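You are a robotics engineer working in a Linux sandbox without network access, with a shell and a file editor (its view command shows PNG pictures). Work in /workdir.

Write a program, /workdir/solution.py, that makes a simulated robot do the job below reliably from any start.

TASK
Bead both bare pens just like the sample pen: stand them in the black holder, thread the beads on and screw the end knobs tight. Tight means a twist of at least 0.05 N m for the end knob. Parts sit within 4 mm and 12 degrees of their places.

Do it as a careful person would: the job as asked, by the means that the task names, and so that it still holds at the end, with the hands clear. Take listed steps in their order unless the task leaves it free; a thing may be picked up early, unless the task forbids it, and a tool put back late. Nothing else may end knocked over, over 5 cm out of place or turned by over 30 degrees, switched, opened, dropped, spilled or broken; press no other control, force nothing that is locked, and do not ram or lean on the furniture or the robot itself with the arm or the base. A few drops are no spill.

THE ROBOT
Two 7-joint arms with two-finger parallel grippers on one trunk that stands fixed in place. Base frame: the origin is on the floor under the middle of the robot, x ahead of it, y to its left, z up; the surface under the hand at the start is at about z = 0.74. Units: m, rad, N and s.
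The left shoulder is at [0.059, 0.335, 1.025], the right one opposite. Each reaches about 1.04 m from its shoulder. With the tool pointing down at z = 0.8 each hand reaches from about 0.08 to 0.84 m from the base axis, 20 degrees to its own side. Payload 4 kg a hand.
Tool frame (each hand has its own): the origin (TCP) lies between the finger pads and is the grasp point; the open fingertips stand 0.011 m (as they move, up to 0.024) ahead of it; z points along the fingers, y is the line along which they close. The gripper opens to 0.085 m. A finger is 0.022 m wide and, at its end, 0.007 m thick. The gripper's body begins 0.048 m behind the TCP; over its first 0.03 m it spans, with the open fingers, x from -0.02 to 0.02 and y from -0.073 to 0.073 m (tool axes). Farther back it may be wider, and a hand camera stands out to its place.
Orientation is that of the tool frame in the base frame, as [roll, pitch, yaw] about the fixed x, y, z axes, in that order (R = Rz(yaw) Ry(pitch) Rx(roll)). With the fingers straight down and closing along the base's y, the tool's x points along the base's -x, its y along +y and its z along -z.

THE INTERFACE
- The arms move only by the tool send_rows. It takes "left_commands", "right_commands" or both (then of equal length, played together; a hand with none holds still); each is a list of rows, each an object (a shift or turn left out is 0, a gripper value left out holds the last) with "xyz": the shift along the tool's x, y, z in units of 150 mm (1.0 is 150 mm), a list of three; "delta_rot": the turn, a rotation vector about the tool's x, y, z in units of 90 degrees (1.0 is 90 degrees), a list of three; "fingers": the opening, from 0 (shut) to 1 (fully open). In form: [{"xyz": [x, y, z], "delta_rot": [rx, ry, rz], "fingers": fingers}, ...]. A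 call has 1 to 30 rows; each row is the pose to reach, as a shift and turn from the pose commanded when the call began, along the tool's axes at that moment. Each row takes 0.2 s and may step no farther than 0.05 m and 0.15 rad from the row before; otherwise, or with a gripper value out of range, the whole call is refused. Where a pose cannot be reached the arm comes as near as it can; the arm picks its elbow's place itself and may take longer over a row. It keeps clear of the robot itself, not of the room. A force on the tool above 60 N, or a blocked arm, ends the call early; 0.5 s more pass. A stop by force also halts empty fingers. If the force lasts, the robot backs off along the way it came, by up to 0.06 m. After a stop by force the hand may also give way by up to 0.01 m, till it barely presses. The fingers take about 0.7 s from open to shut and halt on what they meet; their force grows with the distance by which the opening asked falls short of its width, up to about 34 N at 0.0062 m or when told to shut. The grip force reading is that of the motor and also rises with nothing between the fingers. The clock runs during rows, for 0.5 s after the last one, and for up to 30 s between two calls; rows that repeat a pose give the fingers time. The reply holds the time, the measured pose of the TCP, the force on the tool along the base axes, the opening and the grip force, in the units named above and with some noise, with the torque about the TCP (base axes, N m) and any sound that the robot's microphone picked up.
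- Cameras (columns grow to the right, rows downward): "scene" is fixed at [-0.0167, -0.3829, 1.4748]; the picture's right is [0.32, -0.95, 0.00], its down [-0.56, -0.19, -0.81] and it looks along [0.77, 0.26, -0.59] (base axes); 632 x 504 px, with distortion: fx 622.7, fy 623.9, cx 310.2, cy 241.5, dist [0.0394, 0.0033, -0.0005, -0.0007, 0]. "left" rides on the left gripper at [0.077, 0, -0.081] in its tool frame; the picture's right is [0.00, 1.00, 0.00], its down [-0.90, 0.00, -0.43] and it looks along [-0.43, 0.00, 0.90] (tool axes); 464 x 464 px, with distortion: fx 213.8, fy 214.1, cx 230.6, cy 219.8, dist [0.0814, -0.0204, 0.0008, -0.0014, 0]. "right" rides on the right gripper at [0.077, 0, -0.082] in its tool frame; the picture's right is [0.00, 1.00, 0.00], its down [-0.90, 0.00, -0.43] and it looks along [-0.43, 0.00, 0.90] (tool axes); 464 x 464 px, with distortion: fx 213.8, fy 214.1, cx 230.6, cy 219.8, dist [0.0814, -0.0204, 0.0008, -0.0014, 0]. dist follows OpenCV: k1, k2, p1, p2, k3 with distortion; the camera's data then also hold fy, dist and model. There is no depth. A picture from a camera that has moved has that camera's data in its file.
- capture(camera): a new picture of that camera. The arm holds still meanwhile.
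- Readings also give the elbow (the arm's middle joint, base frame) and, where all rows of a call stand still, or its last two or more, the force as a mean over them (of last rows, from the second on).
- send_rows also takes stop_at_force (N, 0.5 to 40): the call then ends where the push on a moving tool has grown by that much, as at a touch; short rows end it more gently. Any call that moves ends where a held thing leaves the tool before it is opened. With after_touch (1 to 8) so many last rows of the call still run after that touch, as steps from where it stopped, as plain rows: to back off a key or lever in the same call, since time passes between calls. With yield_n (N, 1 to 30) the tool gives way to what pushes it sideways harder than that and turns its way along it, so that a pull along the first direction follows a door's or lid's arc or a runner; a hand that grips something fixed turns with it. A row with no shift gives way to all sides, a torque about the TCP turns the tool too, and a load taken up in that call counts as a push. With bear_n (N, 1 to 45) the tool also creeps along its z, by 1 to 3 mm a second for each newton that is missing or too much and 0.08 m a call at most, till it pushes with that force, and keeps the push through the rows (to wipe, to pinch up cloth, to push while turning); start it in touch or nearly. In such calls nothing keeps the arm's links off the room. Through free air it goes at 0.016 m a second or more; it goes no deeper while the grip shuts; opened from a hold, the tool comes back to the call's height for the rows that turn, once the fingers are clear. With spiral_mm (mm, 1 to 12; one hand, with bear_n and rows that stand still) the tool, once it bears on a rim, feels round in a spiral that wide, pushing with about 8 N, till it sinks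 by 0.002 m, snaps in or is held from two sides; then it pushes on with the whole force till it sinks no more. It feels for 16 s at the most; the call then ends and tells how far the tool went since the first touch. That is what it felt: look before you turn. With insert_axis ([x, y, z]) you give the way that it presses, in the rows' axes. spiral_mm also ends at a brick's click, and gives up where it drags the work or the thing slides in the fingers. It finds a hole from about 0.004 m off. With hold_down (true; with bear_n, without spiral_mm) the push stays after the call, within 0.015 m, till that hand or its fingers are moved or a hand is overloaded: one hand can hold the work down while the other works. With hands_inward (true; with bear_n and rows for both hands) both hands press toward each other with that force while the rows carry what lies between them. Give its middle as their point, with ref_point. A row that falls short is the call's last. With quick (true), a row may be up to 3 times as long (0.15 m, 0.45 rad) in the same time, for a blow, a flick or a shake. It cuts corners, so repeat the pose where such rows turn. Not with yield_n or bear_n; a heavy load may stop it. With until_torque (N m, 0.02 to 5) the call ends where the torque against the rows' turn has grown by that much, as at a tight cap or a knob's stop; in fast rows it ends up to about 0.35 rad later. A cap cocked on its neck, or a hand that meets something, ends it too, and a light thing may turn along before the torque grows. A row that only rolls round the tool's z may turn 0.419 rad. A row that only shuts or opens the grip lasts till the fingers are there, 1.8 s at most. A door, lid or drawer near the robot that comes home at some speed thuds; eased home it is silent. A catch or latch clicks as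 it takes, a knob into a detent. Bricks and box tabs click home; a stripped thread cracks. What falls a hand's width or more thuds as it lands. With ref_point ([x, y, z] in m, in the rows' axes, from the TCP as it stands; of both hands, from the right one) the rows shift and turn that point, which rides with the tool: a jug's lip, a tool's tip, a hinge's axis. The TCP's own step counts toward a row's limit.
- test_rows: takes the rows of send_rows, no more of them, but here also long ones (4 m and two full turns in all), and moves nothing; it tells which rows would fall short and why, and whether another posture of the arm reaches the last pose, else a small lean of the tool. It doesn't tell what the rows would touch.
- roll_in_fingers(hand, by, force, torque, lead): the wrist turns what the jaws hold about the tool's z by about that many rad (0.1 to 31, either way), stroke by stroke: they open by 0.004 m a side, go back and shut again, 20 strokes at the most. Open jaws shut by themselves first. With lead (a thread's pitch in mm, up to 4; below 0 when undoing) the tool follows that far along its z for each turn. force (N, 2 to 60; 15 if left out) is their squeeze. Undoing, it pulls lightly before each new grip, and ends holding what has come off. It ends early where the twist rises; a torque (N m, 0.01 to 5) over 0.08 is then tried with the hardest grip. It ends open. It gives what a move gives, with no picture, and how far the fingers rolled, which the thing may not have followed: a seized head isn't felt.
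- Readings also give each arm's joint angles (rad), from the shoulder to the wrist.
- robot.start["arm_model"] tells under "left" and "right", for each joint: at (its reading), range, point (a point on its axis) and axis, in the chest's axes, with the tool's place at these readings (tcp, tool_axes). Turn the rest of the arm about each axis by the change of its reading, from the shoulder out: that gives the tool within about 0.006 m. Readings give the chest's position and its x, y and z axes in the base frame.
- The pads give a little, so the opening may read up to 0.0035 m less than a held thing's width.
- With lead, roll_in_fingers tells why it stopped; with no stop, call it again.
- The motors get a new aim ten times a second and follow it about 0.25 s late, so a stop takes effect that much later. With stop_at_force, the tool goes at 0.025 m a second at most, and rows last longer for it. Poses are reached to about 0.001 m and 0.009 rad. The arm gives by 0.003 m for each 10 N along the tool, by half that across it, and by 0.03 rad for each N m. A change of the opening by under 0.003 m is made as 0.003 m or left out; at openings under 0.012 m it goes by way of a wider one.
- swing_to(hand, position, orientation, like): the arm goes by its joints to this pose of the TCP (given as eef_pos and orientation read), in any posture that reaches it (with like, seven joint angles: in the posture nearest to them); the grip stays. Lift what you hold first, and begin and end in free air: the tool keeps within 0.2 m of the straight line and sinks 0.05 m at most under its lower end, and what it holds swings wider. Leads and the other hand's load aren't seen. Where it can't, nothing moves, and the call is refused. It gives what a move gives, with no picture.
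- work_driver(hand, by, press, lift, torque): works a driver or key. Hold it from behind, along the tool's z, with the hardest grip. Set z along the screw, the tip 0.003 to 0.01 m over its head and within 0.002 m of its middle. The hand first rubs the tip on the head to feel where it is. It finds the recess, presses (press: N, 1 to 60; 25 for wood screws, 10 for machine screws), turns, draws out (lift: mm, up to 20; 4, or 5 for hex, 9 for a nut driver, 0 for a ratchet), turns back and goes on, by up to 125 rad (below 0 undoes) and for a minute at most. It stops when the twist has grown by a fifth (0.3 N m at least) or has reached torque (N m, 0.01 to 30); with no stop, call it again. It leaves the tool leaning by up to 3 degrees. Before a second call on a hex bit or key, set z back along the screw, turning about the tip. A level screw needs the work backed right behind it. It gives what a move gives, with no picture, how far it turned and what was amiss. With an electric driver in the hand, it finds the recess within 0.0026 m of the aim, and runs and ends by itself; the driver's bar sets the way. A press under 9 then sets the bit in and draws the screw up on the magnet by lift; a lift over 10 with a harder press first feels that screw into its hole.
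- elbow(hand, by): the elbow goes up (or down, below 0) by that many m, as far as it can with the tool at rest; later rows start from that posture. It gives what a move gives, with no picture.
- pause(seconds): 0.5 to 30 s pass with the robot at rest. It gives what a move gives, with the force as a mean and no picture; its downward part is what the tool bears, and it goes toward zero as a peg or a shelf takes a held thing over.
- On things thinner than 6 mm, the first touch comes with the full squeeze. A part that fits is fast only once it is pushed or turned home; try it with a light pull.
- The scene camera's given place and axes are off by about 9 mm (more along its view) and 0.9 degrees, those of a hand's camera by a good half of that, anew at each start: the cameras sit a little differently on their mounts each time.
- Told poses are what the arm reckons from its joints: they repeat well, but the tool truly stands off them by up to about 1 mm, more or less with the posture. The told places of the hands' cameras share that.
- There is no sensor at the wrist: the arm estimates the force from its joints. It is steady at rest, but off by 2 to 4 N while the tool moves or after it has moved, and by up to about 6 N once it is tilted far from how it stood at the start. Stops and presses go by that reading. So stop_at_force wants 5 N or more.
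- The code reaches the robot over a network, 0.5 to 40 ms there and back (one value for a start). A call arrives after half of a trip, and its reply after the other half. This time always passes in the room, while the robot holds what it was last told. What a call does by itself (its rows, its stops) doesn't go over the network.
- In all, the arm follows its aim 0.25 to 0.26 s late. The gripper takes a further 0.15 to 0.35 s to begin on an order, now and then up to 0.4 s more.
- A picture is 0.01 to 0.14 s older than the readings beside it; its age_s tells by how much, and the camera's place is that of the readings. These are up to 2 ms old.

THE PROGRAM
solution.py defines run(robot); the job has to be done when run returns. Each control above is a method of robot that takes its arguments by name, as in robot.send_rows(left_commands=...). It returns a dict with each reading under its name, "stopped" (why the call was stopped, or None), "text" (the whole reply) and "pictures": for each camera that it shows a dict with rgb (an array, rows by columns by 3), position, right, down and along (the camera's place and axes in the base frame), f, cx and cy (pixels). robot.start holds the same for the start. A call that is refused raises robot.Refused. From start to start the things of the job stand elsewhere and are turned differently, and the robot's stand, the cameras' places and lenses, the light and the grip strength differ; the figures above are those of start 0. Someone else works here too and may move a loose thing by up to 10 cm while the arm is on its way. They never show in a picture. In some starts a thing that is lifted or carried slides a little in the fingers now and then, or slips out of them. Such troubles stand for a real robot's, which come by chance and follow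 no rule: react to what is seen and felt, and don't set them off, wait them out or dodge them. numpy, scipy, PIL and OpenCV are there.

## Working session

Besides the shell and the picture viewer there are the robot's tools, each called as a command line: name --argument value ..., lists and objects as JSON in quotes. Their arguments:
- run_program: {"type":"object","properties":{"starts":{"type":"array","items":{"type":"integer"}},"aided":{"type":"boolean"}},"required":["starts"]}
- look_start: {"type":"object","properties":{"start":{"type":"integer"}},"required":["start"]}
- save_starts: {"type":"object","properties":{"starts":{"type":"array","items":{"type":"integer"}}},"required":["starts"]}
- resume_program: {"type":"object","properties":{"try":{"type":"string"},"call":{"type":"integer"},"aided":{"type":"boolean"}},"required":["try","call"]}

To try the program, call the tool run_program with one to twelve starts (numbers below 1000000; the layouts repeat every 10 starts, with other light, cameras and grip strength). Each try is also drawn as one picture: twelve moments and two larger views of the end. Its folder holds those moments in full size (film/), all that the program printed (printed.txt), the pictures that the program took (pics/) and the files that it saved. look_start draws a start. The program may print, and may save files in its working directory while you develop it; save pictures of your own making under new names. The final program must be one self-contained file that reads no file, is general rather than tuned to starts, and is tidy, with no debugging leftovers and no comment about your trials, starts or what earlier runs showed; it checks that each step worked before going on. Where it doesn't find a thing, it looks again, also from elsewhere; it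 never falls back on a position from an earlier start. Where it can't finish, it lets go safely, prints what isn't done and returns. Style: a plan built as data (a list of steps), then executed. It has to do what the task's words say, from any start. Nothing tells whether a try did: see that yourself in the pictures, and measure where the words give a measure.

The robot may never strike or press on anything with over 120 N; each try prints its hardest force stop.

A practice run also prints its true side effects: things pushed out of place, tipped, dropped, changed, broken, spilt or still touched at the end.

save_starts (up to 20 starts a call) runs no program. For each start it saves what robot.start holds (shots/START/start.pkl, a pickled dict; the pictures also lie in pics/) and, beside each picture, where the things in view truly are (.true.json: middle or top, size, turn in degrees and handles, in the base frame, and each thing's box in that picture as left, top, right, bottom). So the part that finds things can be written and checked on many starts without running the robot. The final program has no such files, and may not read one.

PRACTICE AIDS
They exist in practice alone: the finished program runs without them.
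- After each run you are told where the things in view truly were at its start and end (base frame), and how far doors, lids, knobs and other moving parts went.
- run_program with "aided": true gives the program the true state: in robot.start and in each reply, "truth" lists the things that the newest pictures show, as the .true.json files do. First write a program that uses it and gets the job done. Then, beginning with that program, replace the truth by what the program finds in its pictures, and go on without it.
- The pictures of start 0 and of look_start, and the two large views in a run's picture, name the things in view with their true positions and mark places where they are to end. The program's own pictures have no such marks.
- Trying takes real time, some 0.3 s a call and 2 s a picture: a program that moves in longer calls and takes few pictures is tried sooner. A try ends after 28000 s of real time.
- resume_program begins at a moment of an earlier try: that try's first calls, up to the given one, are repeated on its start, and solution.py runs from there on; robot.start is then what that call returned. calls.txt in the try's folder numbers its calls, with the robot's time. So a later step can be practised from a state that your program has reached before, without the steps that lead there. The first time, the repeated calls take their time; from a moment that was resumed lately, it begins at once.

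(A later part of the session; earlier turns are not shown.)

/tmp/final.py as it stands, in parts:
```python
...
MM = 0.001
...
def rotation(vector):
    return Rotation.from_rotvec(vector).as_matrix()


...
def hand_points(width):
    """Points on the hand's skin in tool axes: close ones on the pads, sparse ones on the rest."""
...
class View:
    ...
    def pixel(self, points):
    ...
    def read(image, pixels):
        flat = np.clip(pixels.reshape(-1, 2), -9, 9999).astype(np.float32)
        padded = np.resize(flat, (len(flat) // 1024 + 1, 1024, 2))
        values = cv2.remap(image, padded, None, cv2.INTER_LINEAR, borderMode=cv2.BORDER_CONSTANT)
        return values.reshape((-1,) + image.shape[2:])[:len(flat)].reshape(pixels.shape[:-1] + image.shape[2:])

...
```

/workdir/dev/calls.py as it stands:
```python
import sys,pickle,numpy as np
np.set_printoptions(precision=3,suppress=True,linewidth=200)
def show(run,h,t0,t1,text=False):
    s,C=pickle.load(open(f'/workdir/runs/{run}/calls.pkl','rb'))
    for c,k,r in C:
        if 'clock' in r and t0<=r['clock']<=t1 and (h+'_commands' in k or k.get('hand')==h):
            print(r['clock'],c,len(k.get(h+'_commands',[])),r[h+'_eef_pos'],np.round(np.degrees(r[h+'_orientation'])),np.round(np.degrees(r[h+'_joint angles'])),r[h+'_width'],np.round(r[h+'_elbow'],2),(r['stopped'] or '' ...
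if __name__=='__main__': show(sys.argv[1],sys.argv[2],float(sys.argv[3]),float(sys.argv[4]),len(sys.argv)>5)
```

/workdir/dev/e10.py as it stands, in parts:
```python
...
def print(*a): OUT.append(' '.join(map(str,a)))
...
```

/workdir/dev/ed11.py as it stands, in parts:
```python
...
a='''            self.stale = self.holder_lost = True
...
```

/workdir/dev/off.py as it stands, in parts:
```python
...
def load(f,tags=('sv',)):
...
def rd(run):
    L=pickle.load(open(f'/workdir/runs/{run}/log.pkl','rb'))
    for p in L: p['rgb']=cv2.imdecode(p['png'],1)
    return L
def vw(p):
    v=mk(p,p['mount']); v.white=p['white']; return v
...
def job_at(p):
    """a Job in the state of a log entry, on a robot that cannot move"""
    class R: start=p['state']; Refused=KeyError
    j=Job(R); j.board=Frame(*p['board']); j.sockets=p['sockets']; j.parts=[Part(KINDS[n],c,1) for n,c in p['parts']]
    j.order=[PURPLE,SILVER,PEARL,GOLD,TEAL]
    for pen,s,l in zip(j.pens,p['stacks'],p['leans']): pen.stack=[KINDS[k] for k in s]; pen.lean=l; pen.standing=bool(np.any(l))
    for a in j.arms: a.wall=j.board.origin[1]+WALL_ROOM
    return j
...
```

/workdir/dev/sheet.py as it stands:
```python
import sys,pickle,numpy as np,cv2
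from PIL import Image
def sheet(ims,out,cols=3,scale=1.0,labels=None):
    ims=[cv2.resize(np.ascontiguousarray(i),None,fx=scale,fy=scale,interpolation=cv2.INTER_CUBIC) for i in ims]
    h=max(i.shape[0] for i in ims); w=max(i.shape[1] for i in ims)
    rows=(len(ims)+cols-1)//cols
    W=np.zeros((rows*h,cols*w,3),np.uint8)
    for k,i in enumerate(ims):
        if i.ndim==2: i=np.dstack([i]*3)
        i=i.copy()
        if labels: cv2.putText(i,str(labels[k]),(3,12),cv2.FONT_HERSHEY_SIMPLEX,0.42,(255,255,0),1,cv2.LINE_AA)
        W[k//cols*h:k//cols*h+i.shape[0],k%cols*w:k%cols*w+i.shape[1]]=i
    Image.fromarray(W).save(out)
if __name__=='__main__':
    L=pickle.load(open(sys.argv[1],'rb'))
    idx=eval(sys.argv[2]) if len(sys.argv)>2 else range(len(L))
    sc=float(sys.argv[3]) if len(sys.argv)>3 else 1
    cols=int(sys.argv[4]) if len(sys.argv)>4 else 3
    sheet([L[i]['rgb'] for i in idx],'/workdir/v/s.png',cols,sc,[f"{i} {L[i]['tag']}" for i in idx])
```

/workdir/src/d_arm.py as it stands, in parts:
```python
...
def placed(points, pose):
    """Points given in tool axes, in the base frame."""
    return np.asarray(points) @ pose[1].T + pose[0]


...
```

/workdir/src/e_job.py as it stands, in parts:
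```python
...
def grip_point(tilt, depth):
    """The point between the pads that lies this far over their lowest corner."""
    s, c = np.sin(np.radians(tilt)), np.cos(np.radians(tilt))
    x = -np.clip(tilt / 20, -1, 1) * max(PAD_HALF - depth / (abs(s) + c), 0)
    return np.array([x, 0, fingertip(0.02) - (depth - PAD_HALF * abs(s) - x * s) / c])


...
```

View /workdir/v/a.png

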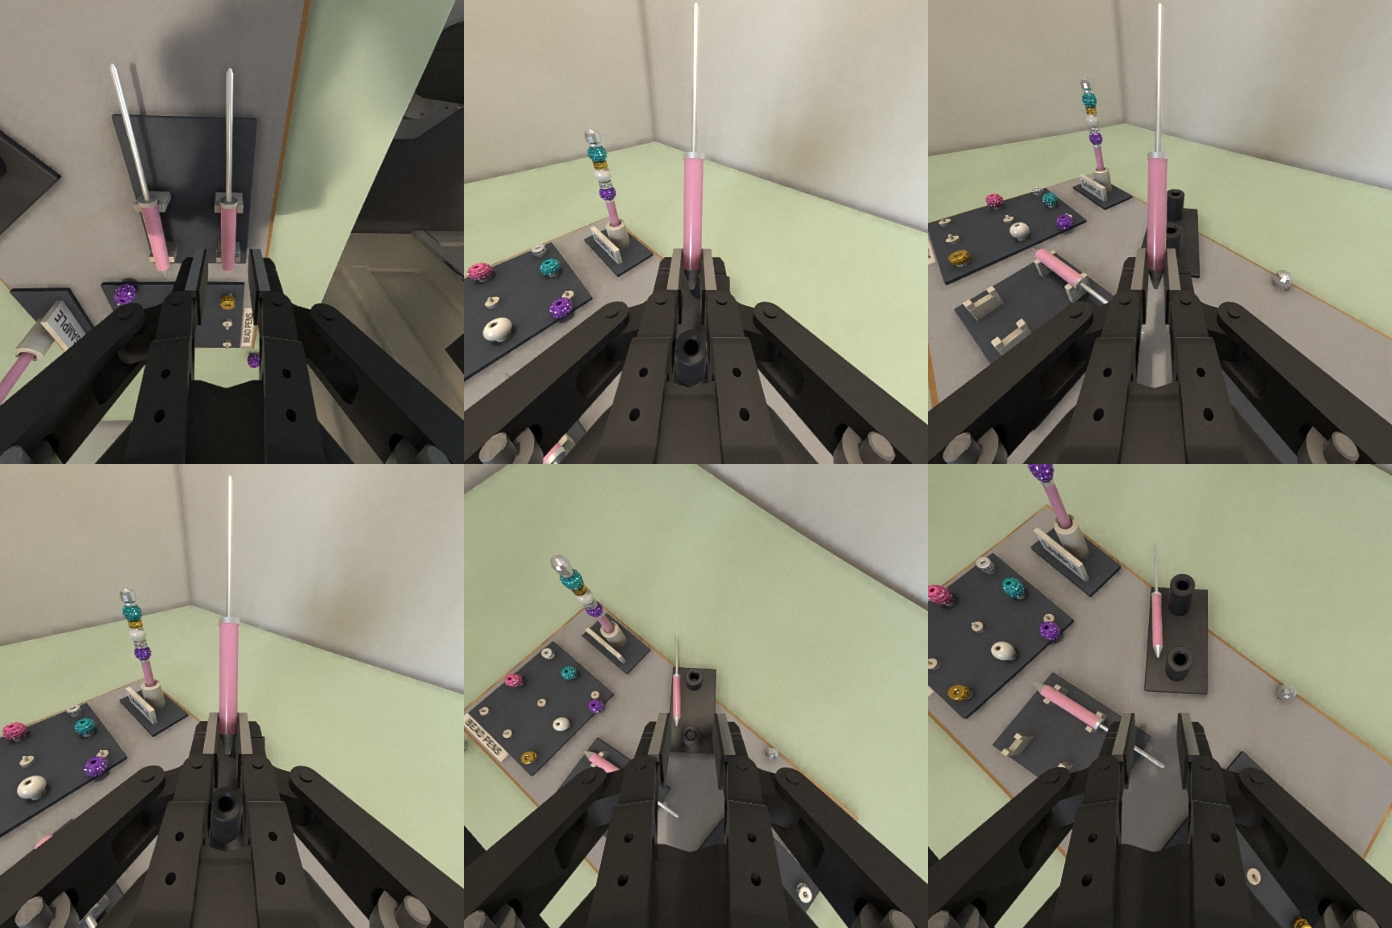

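```bash
cd /workdir && python3 - <<'E'
exec(open('/workdir/dev/off.py').read())
from PIL import Image
F=sorted(glob.glob('/workdir/runs/027_start29/film/*.png'))
ims=[np.array(Image.open(f).convert('RGB')) for f in F]; print(ims[0].shape)
sheet([i[230:450,250:560] for i in ims[3:9]],'/workdir/v/a.png',3,1.45,[f.split('/')[-1] for f in F[3:9]])
L=rd('027_start29'); M=rd('027_start23')
sheet([L[31]['rgb'],L[58]['rgb'],M[28]['rgb']],'/workdir/v/b.png',3)
E
python3 dev/calls.py 027_start29 right 40 122 | cut -c1-200
```

```text
(400, 640, 3)
41.1 send_rows 21 [0.6686, -0.1613, 0.957] [180.  -0. 130.] [  6.  52. -27.  46.  21.  86. 105.] 0.0852 [ 0.39 -0.3   1.29]  
43.9 send_rows 11 [0.6121, -0.2017, 0.8901] [180. -15.  70.] [ -7.  40. -22.  83.   1.  51.  60.] 0.0852 [ 0.33 -0.37  1.35]  
46.9 send_rows 12 [0.5002, -0.2622, 0.8617] [180.  -5.   0.] [ 13.  28.   6. 107.  -3.  40.  -6.] 0.0852 [ 0.26 -0.29  1.4 ]  
48.7 send_rows 6 [0.5004, -0.1218, 0.8606] [180.  -5.   0.] [ 31.  33.   7.  99.  -2.  44. -24.] 0.0852 [ 0.26 -0.22  1.38]  
50.5 send_rows 6 [0.4998, 0.018, 0.8603] [-180.   -5.    0.] [ 44.  41.   7.  82.  -2.  53. -38.] 0.0852 [ 0.26 -0.14  1.34]  
52.5 send_rows 7 [0.5636, -0.0724, 0.8476] [-180.  -35.    0.] [ 61.  39.  33. 113.  13.   5. -51.] 0.0852 [ 0.2  -0.1   1.35]  
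54.4 send_rows 6 [0.6557, 0.0209, 0.8499] [180. -30.  15.] [ 39.  46.   6.  84.  15.  23. -33.] 0.0852 [ 0.3  -0.15  1.32]  
56.6 send_rows 8 [0.6113, -0.0593, 0.8795] [-180.  -15.  -25.] [ 40.  44.  15.  75.   2.  53. -56.] 0.0852 [ 0.29 -0.14  1.33]  
58.8 send_rows 8 [0.6552, -0.2514, 0.8426] [180. -25.   0.] [ 11.  38.   2. 100.  10.  17. -18.] 0.0852 [ 0.32 -0.29  1.36]  
61.1 send_rows 9 [0.5003, -0.3336, 1.0099] [-180.  -15.    0.] [ -6.  10.  -6. 104.   1.  51.  -0.] 0.0852 [ 0.13 -0.34  1.44]  
75.7 send_rows 18 [0.7069, 0.2392, 0.8553] [-179.  -70.   44.] [ 40.  64.   2.  78.  11. -32.  -9.] 0.0852 [ 0.35 -0.09  1.21]  
77.2 send_rows 4 [0.7521, 0.1753, 0.8555] [180. -70.  45.] [ 30.  64.  -2.  78.  23. -34. -12.] 0.0852 [ 0.39 -0.14  1.21]  
81.3 send_rows 17 [0.4985, -0.3232, 1.0134] [180. -15.   0.] [-15.  11. -20. 104.   6.  52.  -7.] 0.0852 [ 0.13 -0.36  1.44]  
96.4 send_rows 18 [0.7743, 0.0488, 0.8237] [-180.  -45.   40.] [ 12.  61. -23.  72.  26.   8.  -1.] 0.0401 [ 0.42 -0.26  1.23]  
97.1 send_rows 1 [0.7757, 0.0505, 0.8096] [-180.  -45.   40.] [ 13.  62. -23.  71.  27.   6.  -1.] 0.0401 [ 0.42 -0.26  1.22]  
98.1 send_rows 2 [0.7744, 0.0495, 0.8075] [180. -45.  40.] [ 13.  62. -22.  72.  27.   6.  -1.] 0.0401 [ 0.42 -0.26  1.22]  
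99.0 send_rows 2 [0.7753, 0.0498, 0.8085] [180. -45.  40.] [ 13.  62. -22.  72.  27.   6.  -1.] 0.0401 [ 0.42 -0.26  1.22]  
100.5 send_rows 5 [0.7752, 0.05, 0.7886] [-180.  -45.   39.] [ 13.  64. -21.  72.  26.   4.  -1.] 0.0401 [ 0.43 -0.25  1.21]  
101.8 send_rows 1 [0.7752, 0.0497, 0.7883] [-180.  -45.   40.] [ 13.  64. -21.  72.  26.   3.  -1.] 0.0259 [ 0.43 -0.25  1.21]  
102.5 send_rows 1 [0.7756, 0.0498, 0.7884] [-180.  -44.   40.] [ 13.  64. -22.  71.  27.   5.  -1.] 0.0259 [ 0.43 -0.25  1.21]  
104.2 send_rows 6 [0.7509, 0.0494, 0.7901] [-180.  -45.   40.] [ 15.  61. -18.  78.  25.  -0.  -3.] 0.0259 [ 0.42 -0.24  1.23]  
105.7 send_rows 1 [0.7506, 0.0492, 0.789] [-180.  -45.   40.] [ 15.  61. -18.  78.  25.  -0.  -3.] 0.0259 [ 0.42 -0.24  1.23]  
107.0 send_rows 1 [0.7505, 0.0492, 0.7901] [-180.  -45.   40.] [ 15.  61. -18.  78.  25.  -0.  -3.] 0.0403 [ 0.42 -0.24  1.23]  
108.9 send_rows 3 [0.7504, 0.0491, 0.8257] [-180.  -45.   40.] [ 14.  58. -20.  78.  25.   3.  -3.] 0.0403 [ 0.41 -0.25  1.25]  
113.2 send_rows 17 [0.4997, -0.3252, 1.0087] [-180.  -15.    0.] [-15.  11. -19. 104.   5.  50.  -5.] 0.0403 [ 0.13 -0.36  1.44]  
```

View /workdir/v/a.png

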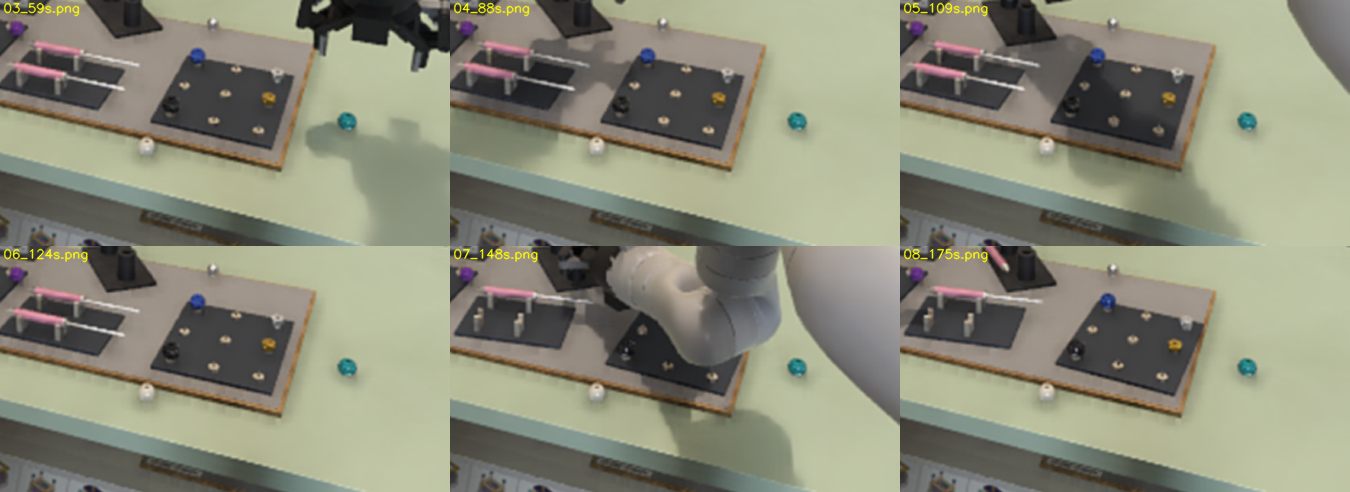

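View /workdir/v/b.png

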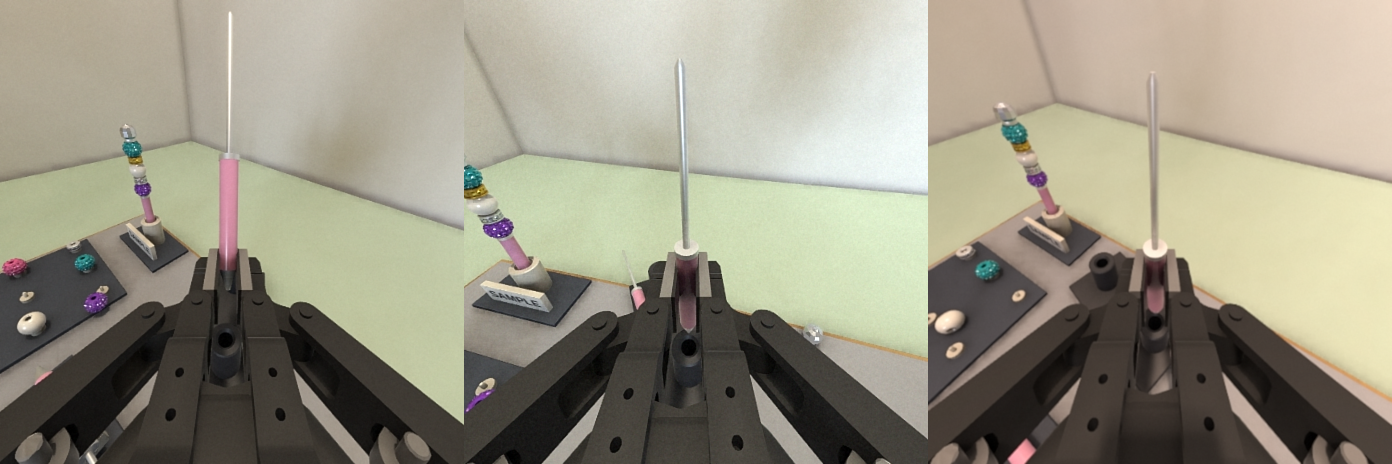

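```bash
cd /workdir && cat dev/calls.py; python3 - <<'E'
exec(open('/workdir/dev/off.py').read())
st,C=pickle.load(open('/workdir/runs/027_start29/calls.pkl','rb'))
L=rd('027_start29'); j=job_at(L[28])
i=[k for k,c in enumerate(C) if abs(c[2]['clock']-139.7)<.1 and c[0]=='send_rows'][0]
def pose(r): return np.array(r['right_eef_pos']),Rotation.from_euler('xyz',r['right_orientation']).as_matrix()
p,R=pose(C[i-1][2]); pk=pose(C[i-2][2])
tip=(np.array([.595,.15,.772])-pk[0])@pk[1]; ax=np.array([0,-1,0])@pk[1]
pen=tip+np.linspace(0,.15,16)[:,None]*ax
print(C[i][2]['text'][:400])
q=np.degrees(C[i-1][2]['right_joint angles'])
for w in C[i][1]['right_commands']:
    P=(p+R@np.array(w['xyz'])*.15,R@rotation(np.array(w['delta_rot'])*np.pi/2))
    pts=placed(pen,P); h=placed(np.vstack(hand_points(.011)),P)
    print(np.round(P[0],3),np.round(np.degrees(Rotation.from_matrix(P[1]).as_euler('xyz'))),'tip',np.round(pts[0],3),'end',np.round(pts[-1],3),'hand low',np.round(h[h[:,2].argmin()],3))
E
```

```text
import sys,pickle,numpy as np
np.set_printoptions(precision=3,suppress=True,linewidth=200)
def show(run,h,t0,t1,text=False):
    s,C=pickle.load(open(f'/workdir/runs/{run}/calls.pkl','rb'))
    for c,k,r in C:
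        if 'clock' in r and t0<=r['clock']<=t1 and (h+'_commands' in k or k.get('hand')==h):
            print(r['clock'],c,len(k.get(h+'_commands',[])),r[h+'_eef_pos'],np.round(np.degrees(r[h+'_orientation'])),np.round(np.degrees(r[h+'_joint angles'])),r[h+'_width'],np.round(r[h+'_elbow'],2),(r['stopped'] or '')[:60],[l[:150] for l in r['text'].split('\n') if not l.startswith(('left_','right_','clock','chest','stopped'))] if text else '')
if __name__=='__main__': show(sys.argv[1],sys.argv[2],float(sys.argv[3]),float(sys.argv[4]),len(sys.argv)>5)Traceback (most recent call last):
  File "<stdin>", line 4, in <module>
KeyError: 'clock'
```

```bash
cd /workdir && cat > dev/t47.py <<'E'
exec(open('/workdir/dev/off.py').read())
st,C=pickle.load(open('/workdir/runs/027_start29/calls.pkl','rb'))
C=[c for c in C if c[0]=='send_rows']
L=rd('027_start29'); j=job_at(L[28])
i=[k for k,c in enumerate(C) if abs(c[2]['clock']-139.7)<.1][0]
def pose(r): return np.array(r['right_eef_pos']),Rotation.from_euler('xyz',r['right_orientation']).as_matrix()
p,R=pose(C[i-1][2]); pk=pose(C[i-2][2])
tip=(np.array([.595,.15,.772])-pk[0])@pk[1]; ax=np.array([0,-1,0])@pk[1]
pen=tip+np.linspace(0,.15,16)[:,None]*ax
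print(C[i][2]['text'][:200])
q=np.degrees(C[i-1][2]['right_joint angles'])
for w in C[i][1]['right_commands']:
    P=(p+R@np.array(w['xyz'])*.15,R@rotation(np.array(w['delta_rot'])*np.pi/2))
    pts=placed(pen,P); h=placed(np.vstack(hand_points(.011)),P)
    print(np.round(P[0],3),np.round(np.degrees(Rotation.from_matrix(P[1]).as_euler('xyz'))),'tip',np.round(pts[0],3),'end',np.round(pts[-1],3),'hand low',np.round(h[h[:,2].argmin()],3))
E
python3 dev/t47.py
```

```text
clock: 139.7
left_eef_pos: [0.5009, 0.4742, 1.0114]
left_orientation: [-3.138, -0.264, 0.0]
left_ft_force: [0.7, -1.1, 0.9]
left_mean force: [0.68, -1.0, 0.93]
left_wrist_torque: [0.12, 0.03, 0.14]
le
[0.595 0.095 0.826] [180.  10. -90.] tip [0.595 0.15  0.815] end [0.595 0.    0.815] hand low [0.608 0.088 0.801]
[0.595 0.095 0.826] [180.  10. -90.] tip [0.595 0.15  0.815] end [0.595 0.    0.815] hand low [0.608 0.088 0.801]
[0.615 0.086 0.828] [-176.   10.  -85.] tip [0.612 0.141 0.817] end [ 0.623 -0.008  0.817] hand low [0.604 0.079 0.802]
[0.634 0.078 0.828] [-172.    9.  -80.] tip [0.628 0.132 0.817] end [ 0.65  -0.016  0.818] hand low [0.626 0.069 0.801]
[0.653 0.069 0.828] [-168.    8.  -75.] tip [0.643 0.123 0.816] end [ 0.676 -0.023  0.82 ] hand low [0.647 0.06  0.801]
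[0.67  0.061 0.828] [-164.    7.  -70.] tip [0.657 0.114 0.815] end [ 0.702 -0.029  0.823] hand low [0.667 0.051 0.801]
[0.687 0.053 0.828] [-161.    4.  -65.] tip [0.671 0.105 0.813] end [ 0.725 -0.034  0.827] hand low [0.686 0.043 0.801]
[0.702 0.046 0.829] [-158.    2.  -60.] tip [0.683 0.096 0.812] end [ 0.748 -0.038  0.832] hand low [0.705 0.036 0.802]
[0.716 0.04  0.832] [-155.   -1.  -55.] tip [0.694 0.088 0.812] end [ 0.769 -0.04   0.84 ] hand low [0.709 0.048 0.805]
[0.729 0.035 0.838] [-152.   -5.  -51.] tip [0.705 0.08  0.816] end [ 0.787 -0.04   0.851] hand low [0.723 0.041 0.81 ]
[0.741 0.03  0.838] [-150.   -9.  -46.] tip [0.715 0.073 0.813] end [ 0.804 -0.039  0.857] hand low [0.737 0.036 0.81 ]
[0.751 0.027 0.84 ] [-148.  -13.  -42.] tip [0.724 0.067 0.812] end [ 0.818 -0.037  0.866] hand low [0.749 0.031 0.811]
[0.761 0.024 0.843] [-146.  -17.  -37.] tip [0.732 0.061 0.812] end [ 0.83  -0.033  0.875] hand low [0.76  0.028 0.814]
[0.768 0.023 0.845] [-145.  -21.  -33.] tip [0.739 0.056 0.811] end [ 0.84  -0.027  0.885] hand low [0.77  0.026 0.816]
[0.775 0.022 0.848] [-144.  -26.  -29.] tip [0.746 0.052 0.811] end [ 0.846 -0.021  0.894] hand low [0.778 0.024 0.819]
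[0.779 0.023 0.853] [-143.  -31.  -24.] tip [0.751 0.049 0.813] end [ 0.851 -0.014  0.906] hand low [0.785 0.024 0.825]
[0.783 0.024 0.856] [-143.  -36.  -20.] tip [0.756 0.047 0.813] end [ 0.852 -0.005  0.915] hand low [0.791 0.025 0.828]
[0.785 0.026 0.856] [-143.  -41.  -16.] tip [0.76  0.046 0.81 ] end [0.85  0.003 0.922] hand low [0.795 0.027 0.829]
[0.785 0.028 0.859] [-143.  -46.  -12.] tip [0.763 0.046 0.81 ] end [0.846 0.012 0.93 ] hand low [0.797 0.03  0.832]
[0.784 0.031 0.861] [-144.  -51.   -7.] tip [0.765 0.046 0.811] end [0.84  0.02  0.938] hand low [0.798 0.033 0.836]
[0.781 0.034 0.864] [-145.  -56.   -2.] tip [0.767 0.047 0.812] end [0.831 0.029 0.946] hand low [0.798 0.037 0.84 ]
[0.777 0.037 0.867] [-147.  -61.    3.] tip [0.767 0.049 0.813] end [0.819 0.036 0.953] hand low [0.796 0.04  0.844]
[0.772 0.041 0.869] [-150.  -67.    9.] tip [0.766 0.05  0.815] end [0.805 0.043 0.959] hand low [ 0.701 -0.027  0.848]
[0.765 0.044 0.872] [-156.  -72.   17.] tip [0.764 0.052 0.817] end [0.79  0.049 0.964] hand low [ 0.7   -0.028  0.845]
[0.757 0.046 0.875] [-166.  -77.   30.] tip [0.761 0.054 0.819] end [0.772 0.053 0.969] hand low [ 0.698 -0.029  0.842]
[0.75  0.047 0.877] [-180.  -80.   45.] tip [0.758 0.055 0.822] end [0.758 0.055 0.972] hand low [ 0.673 -0.007  0.841]
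[0.75  0.047 0.877] [-180.  -80.   45.] tip [0.758 0.055 0.822] end [0.758 0.055 0.972] hand low [ 0.673 -0.007  0.841]
[0.75  0.047 0.877] [-180.  -80.   45.] tip [0.758 0.055 0.822] end [0.758 0.055 0.972] hand low [ 0.673 -0.007  0.841]
```

```bash
cd /workdir && cat > dev/t48.py <<'E'
exec(open('/workdir/dev/off.py').read())
L=rd('027_start29')
ims=[]
for i,px in ((29,dict(end=(232,3),collar=(230,154),cone=(229,268))),(58,dict(end=(216,59),collar=(222,246),cone=(224,325)))):
    v=vw(L[i]); P,R=v.pose
    def res(x):
        tip=np.array([x[0],0,x[1]]); ax=np.array([np.sin(x[2]),0,np.cos(x[2])])
        return np.array([v.pixel(placed(tip+d*ax,v.pose))[1]-px[k][1] for k,d in (('end',.15),('collar',.078),('cone',.012))])
    for s in ((-.05,0.0,1.4),(-.02,0,.8)):
        f=optimize.least_squares(res,s); print(i,f.x[:2]/MM,np.degrees(f.x[2]),f.cost)
print(grip_point(-10,.014))
E
python3 dev/t48.py; for s in 10 11 12 13 14 15 16 17 18 19; do grep -h "pen held" runs/026_start$s/notes.txt; done | awk '{$1="";$2="";print}' | tr '\n' ';'; echo;  for s in 20 21 22 23 24 25 26 27 28; do grep -h "pen held" runs/027_start$s/notes.txt; done | awk '{$1="";$2="";print}' | tr '\n' ';'
```

```text
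29 [-11.67   10.277] 70.94788433490005 8.481832452936319e-27
29 [-11.67   10.277] 70.94788433490018 1.7771458472818954e-26
58 [-52.387  17.372] 97.53939793116986 2.7464981276174747e-26
58 [-52.387  17.372] 97.53939793116984 2.7464981276174747e-26
[0.    0.    0.012]
  pen held 2.13 [ 0.33 -0.92 0.16] 0.626;  pen held 2.12 [-1.17 -1.86 -1.25] 0.773;  pen held 2.25 [-0.22 -0.57 0.82] 0.418;  pen held 2.47 [-2.86 0.13 -0.14] 1.53;  pen held 2.15 [-1.26 -0.91 0.17] 0.48;  pen held 2.21 [ 0.2 -1.71 0.4 ] 1.18;  pen held 2.24 [-0.75 -1.92 -0.43] 0.259;  pen held 2.16 [ 0.27 -1.36 0.55] 0.527;  pen held 2.5 [ 0.3 -0.69 1.71] 0.931;  pen held 2.09 [-1.94 0.59 1.37] 0.384;  pen held 1.81 [0.35 0.62 1.22] 0.686;  pen held 1.96 [-0.08 -0.29 -1.03] 0.703;  pen held 2.07 [ 0.57 -0.82 1.16] 0.694;  pen held 2.25 [-2.51 -0.18 -0.81] 1.14;  pen held 2.13 [-1.83 -0.17 -0.39] 1.71;  pen held 2.27 [-1.7 -2.04 -0.06] 1.4;  pen held 2.3 [-3.55 -0.23 0.74] 0.683;  pen held 2.22 [-1.16 -1.06 0.82] 1.01;  pen held 2.07 [-0.01 -0.67 1.67] 0.88;  pen held 2.07 [-0.91 -1.09 1.62] 0.661;
  pen held 2.28 [ 0.02 -0.94 1.04] 0.879;  pen held 2.34 [-3.16 1.35 -0.87] 0.344;  pen held 2.16 [-1.36 -1.06 0.34] 0.561;  pen held 2.24 [-0.87 -0.96 1.02] 0.651;  pen held 2.29 [ 0.63 -0.76 1.98] 0.457;  pen held 2.05 [-0.51 -1.1 1.06] 0.278;  pen held 2.22 [-1.66 1.67 0.98] 0.918;  pen held 2.16 [-1.63 0.67 1.99] 0.569;  pen held 2.08 [ 0.57 -1.28 0.25] 0.208;  pen held 2.16 [-1.31 -1.4 -0.53] 0.533;  pen held 2.11 [ 0.75 -1.26 -0.18] 0.636;  pen held 2.21 [ 0.85 -0.78 -0.24] 0.713;  pen held 2.31 [ 1.05 -0.06 0.09] 0.718;  pen held 2.35 [-2.19 -0.5 -2.47] 0.521;  pen held 2.22 [-2.32 0.82 -1.14] 0.3;  pen held 2.2 [-2.56 -1.1 -0.7 ] 0.539;  pen held 2.1 [-2.65 -0.95 -3.08] 5.03;  pen held 2.19 [-1.82 -1.87 1.08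] 1.54;
```

```bash
cd /workdir && cat > dev/t49.py <<'E'
exec(open('/workdir/dev/off.py').read())
import os
for run in sorted(glob.glob('/workdir/runs/02[4-9]_*')):
    if not os.path.exists(run+'/calls.pkl'): continue
    st,C=pickle.load(open(run+'/calls.pkl','rb')); C=[c for c in C if c[0]=='send_rows']
    for i,c in enumerate(C):
        if c[2]['stopped'] and 'left the tool' in c[2]['stopped']:
            h='left' if 'left_commands' in c[1] else 'right'
            p=np.array(C[i-1][2][h+'_eef_pos']); R=Rotation.from_euler('xyz',C[i-1][2][h+'_orientation']).as_matrix()
            print(run[-11:],c[2]['clock'],C[i-1][2]['clock'],c[2]['stopped'][:32],'from',p,'stop at',np.array(c[2][h+'_eef_pos']),'n',len(c[1][h+'_commands']))
            print('    ',[np.round(p+R@np.array(w['xyz'])*.15,3).tolist() for w in c[1][h+'_commands'][:8]])
            N=open(run+'/notes.txt').read().split('\n'); k=[n for n,l in enumerate(N) if 'STOPPED' in l and 'left the tool' in l][0]
            kind=[l for l in N[:k] if ' grasp ' in l or 'rehandle' in l][-1]; print('    ',kind[:80])
            import re
            name=re.search(r'(purple|teal|pearl|gold|silver|end)',[l for l in N[:k] if ' hover ' in l][-1]).group(1)
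            for l in ([l for l in N[:k] if ' stock ' in l][-1],[l for l in N[k:] if ' stock ' in l][0]): print('    ',re.findall(r"\('%s[^)]*\)"%name,l))
E
python3 dev/t49.py | cut -c1-260
```

```text
/025_start3 432.8 430.8 stopped in row 5 (right hand): t from [ 0.691 -0.388  0.796] stop at [ 0.728 -0.29   0.869] n 15
     [[0.704, -0.373, 0.818], [0.714, -0.349, 0.838], [0.722, -0.321, 0.854], [0.727, -0.291, 0.868], [0.732, -0.259, 0.881], [0.736, -0.226, 0.893], [0.738, -0.194, 0.904], [0.74, -0.162, 0.913]]
      417.5 #97 grasp teal bead right -4 0.03 0.0258Traceback (most recent call last):
  File "/workdir/dev/t49.py", line 16, in <module>
    for l in ([l for l in N[:k] if ' stock ' in l][-1],[l for l in N[k:] if ' stock ' in l][0]): print('    ',re.findall(r"\('%s[^)]*\)"%name,l))
                                                       ~~~~~~~~~~~~~~~~~~~~~~~~~~~~~~~~~~~~^^^
IndexError: list index out of range
```

```bash
cd /workdir && sed -i "s/for l in (\[l for l in N\[:k\] if ' stock ' in l\]\[-1\],\[l for l in N\[k:\] if ' stock ' in l\]\[0\])/for l in [l for l in N[:k] if ' stock ' in l][-1:]+[l for l in N[k:] if ' stock ' in l][:1]/" dev/t49.py && python3 dev/t49.py | cut -c1-230
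```

```text
/025_start3 432.8 430.8 stopped in row 5 (right hand): t from [ 0.691 -0.388  0.796] stop at [ 0.728 -0.29   0.869] n 15
     [[0.704, -0.373, 0.818], [0.714, -0.349, 0.838], [0.722, -0.321, 0.854], [0.727, -0.291, 0.868], [0.732, -0.259, 0.881], [0.736, -0.226, 0.893], [0.738, -0.194, 0.904], [0.74, -0.162, 0.913]]
      417.5 #97 grasp teal bead right -4 0.03 0.0258
     ["('teal b', 0.34, 0.699, -0.39, 0.748)", "('teal b', 0.29, 0.709, 0.199, 0.765)"]
026_start11 485.0 482.3 stopped in row 12 (right hand):  from [ 0.538 -0.247  0.797] stop at [ 0.738 -0.05   0.943] n 14
     [[0.538, -0.247, 0.817], [0.538, -0.247, 0.817], [0.563, -0.223, 0.817], [0.587, -0.198, 0.834], [0.612, -0.173, 0.851], [0.637, -0.148, 0.869], [0.661, -0.124, 0.887], [0.686, -0.099, 0.905]]
      468.2 #109 grasp pearl bead right -4 0.33 0.0258
     ["('pearl ', 0.34, 0.663, 0.082, 0.761)", "('pearl ', 0.25, 0.545, -0.248, 0.748)"]
     ["('pearl ', 0.19, 0.897, 0.085, 0.748)"]
027_start23 182.3 180.7 stopped in row 5 (left hand): th from [0.538 0.288 0.797] stop at [0.633 0.152 0.874] n 12
     [[0.558, 0.26, 0.813], [0.578, 0.231, 0.829], [0.598, 0.203, 0.845], [0.617, 0.175, 0.861], [0.637, 0.147, 0.877], [0.657, 0.118, 0.893], [0.677, 0.09, 0.909], [0.697, 0.062, 0.926]]
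      164.6 #39 grasp purple bead left -36 0.14 0.0258
     ["('purple', 0.59, 0.544, 0.284, 0.748)", "('purple', 0.4, 0.631, 0.201, 0.761)"]
     ["('purple', 0.31, 0.632, 0.202, 0.761)"]
027_start24 255.9 254.6 stopped in row 3 (right hand): t from [0.707 0.039 0.774] stop at [0.707 0.039 0.805] n 3
     [[0.707, 0.039, 0.784], [0.707, 0.039, 0.794], [0.707, 0.039, 0.804]]
      241.3 #57 grasp pearl bead right 44 0.01 0.0258
     ["('pearl ', 0.3, 0.713, 0.045, 0.756)", "('pearl ', 0.19, 0.659, -0.35, 0.748)"]
     ["('pearl ', 0.37, 0.702, 0.012, 0.756)", "('pearl ', 0.2, 0.659, -0.35, 0.748)"]
027_start27 643.2 642.6 stopped in row 1 (left hand): th from [0.627 0.079 0.81 ] stop at [0.634 0.073 0.818] n 9
     [[0.647, 0.057, 0.835], [0.667, 0.036, 0.859], [0.687, 0.015, 0.884], [0.697, 0.005, 0.916], [0.707, -0.006, 0.947], [0.727, -0.027, 0.947], [0.746, -0.048, 0.958], [0.746, -0.048, 0.958]]
      636.6 #122 grasp purple bead left -36 0.04 0.0258
     ["('purple', 0.47, 0.719, -0.015, 0.756)"]
     ["('purple', 0.38, 0.598, 0.082, 0.761)"]
```

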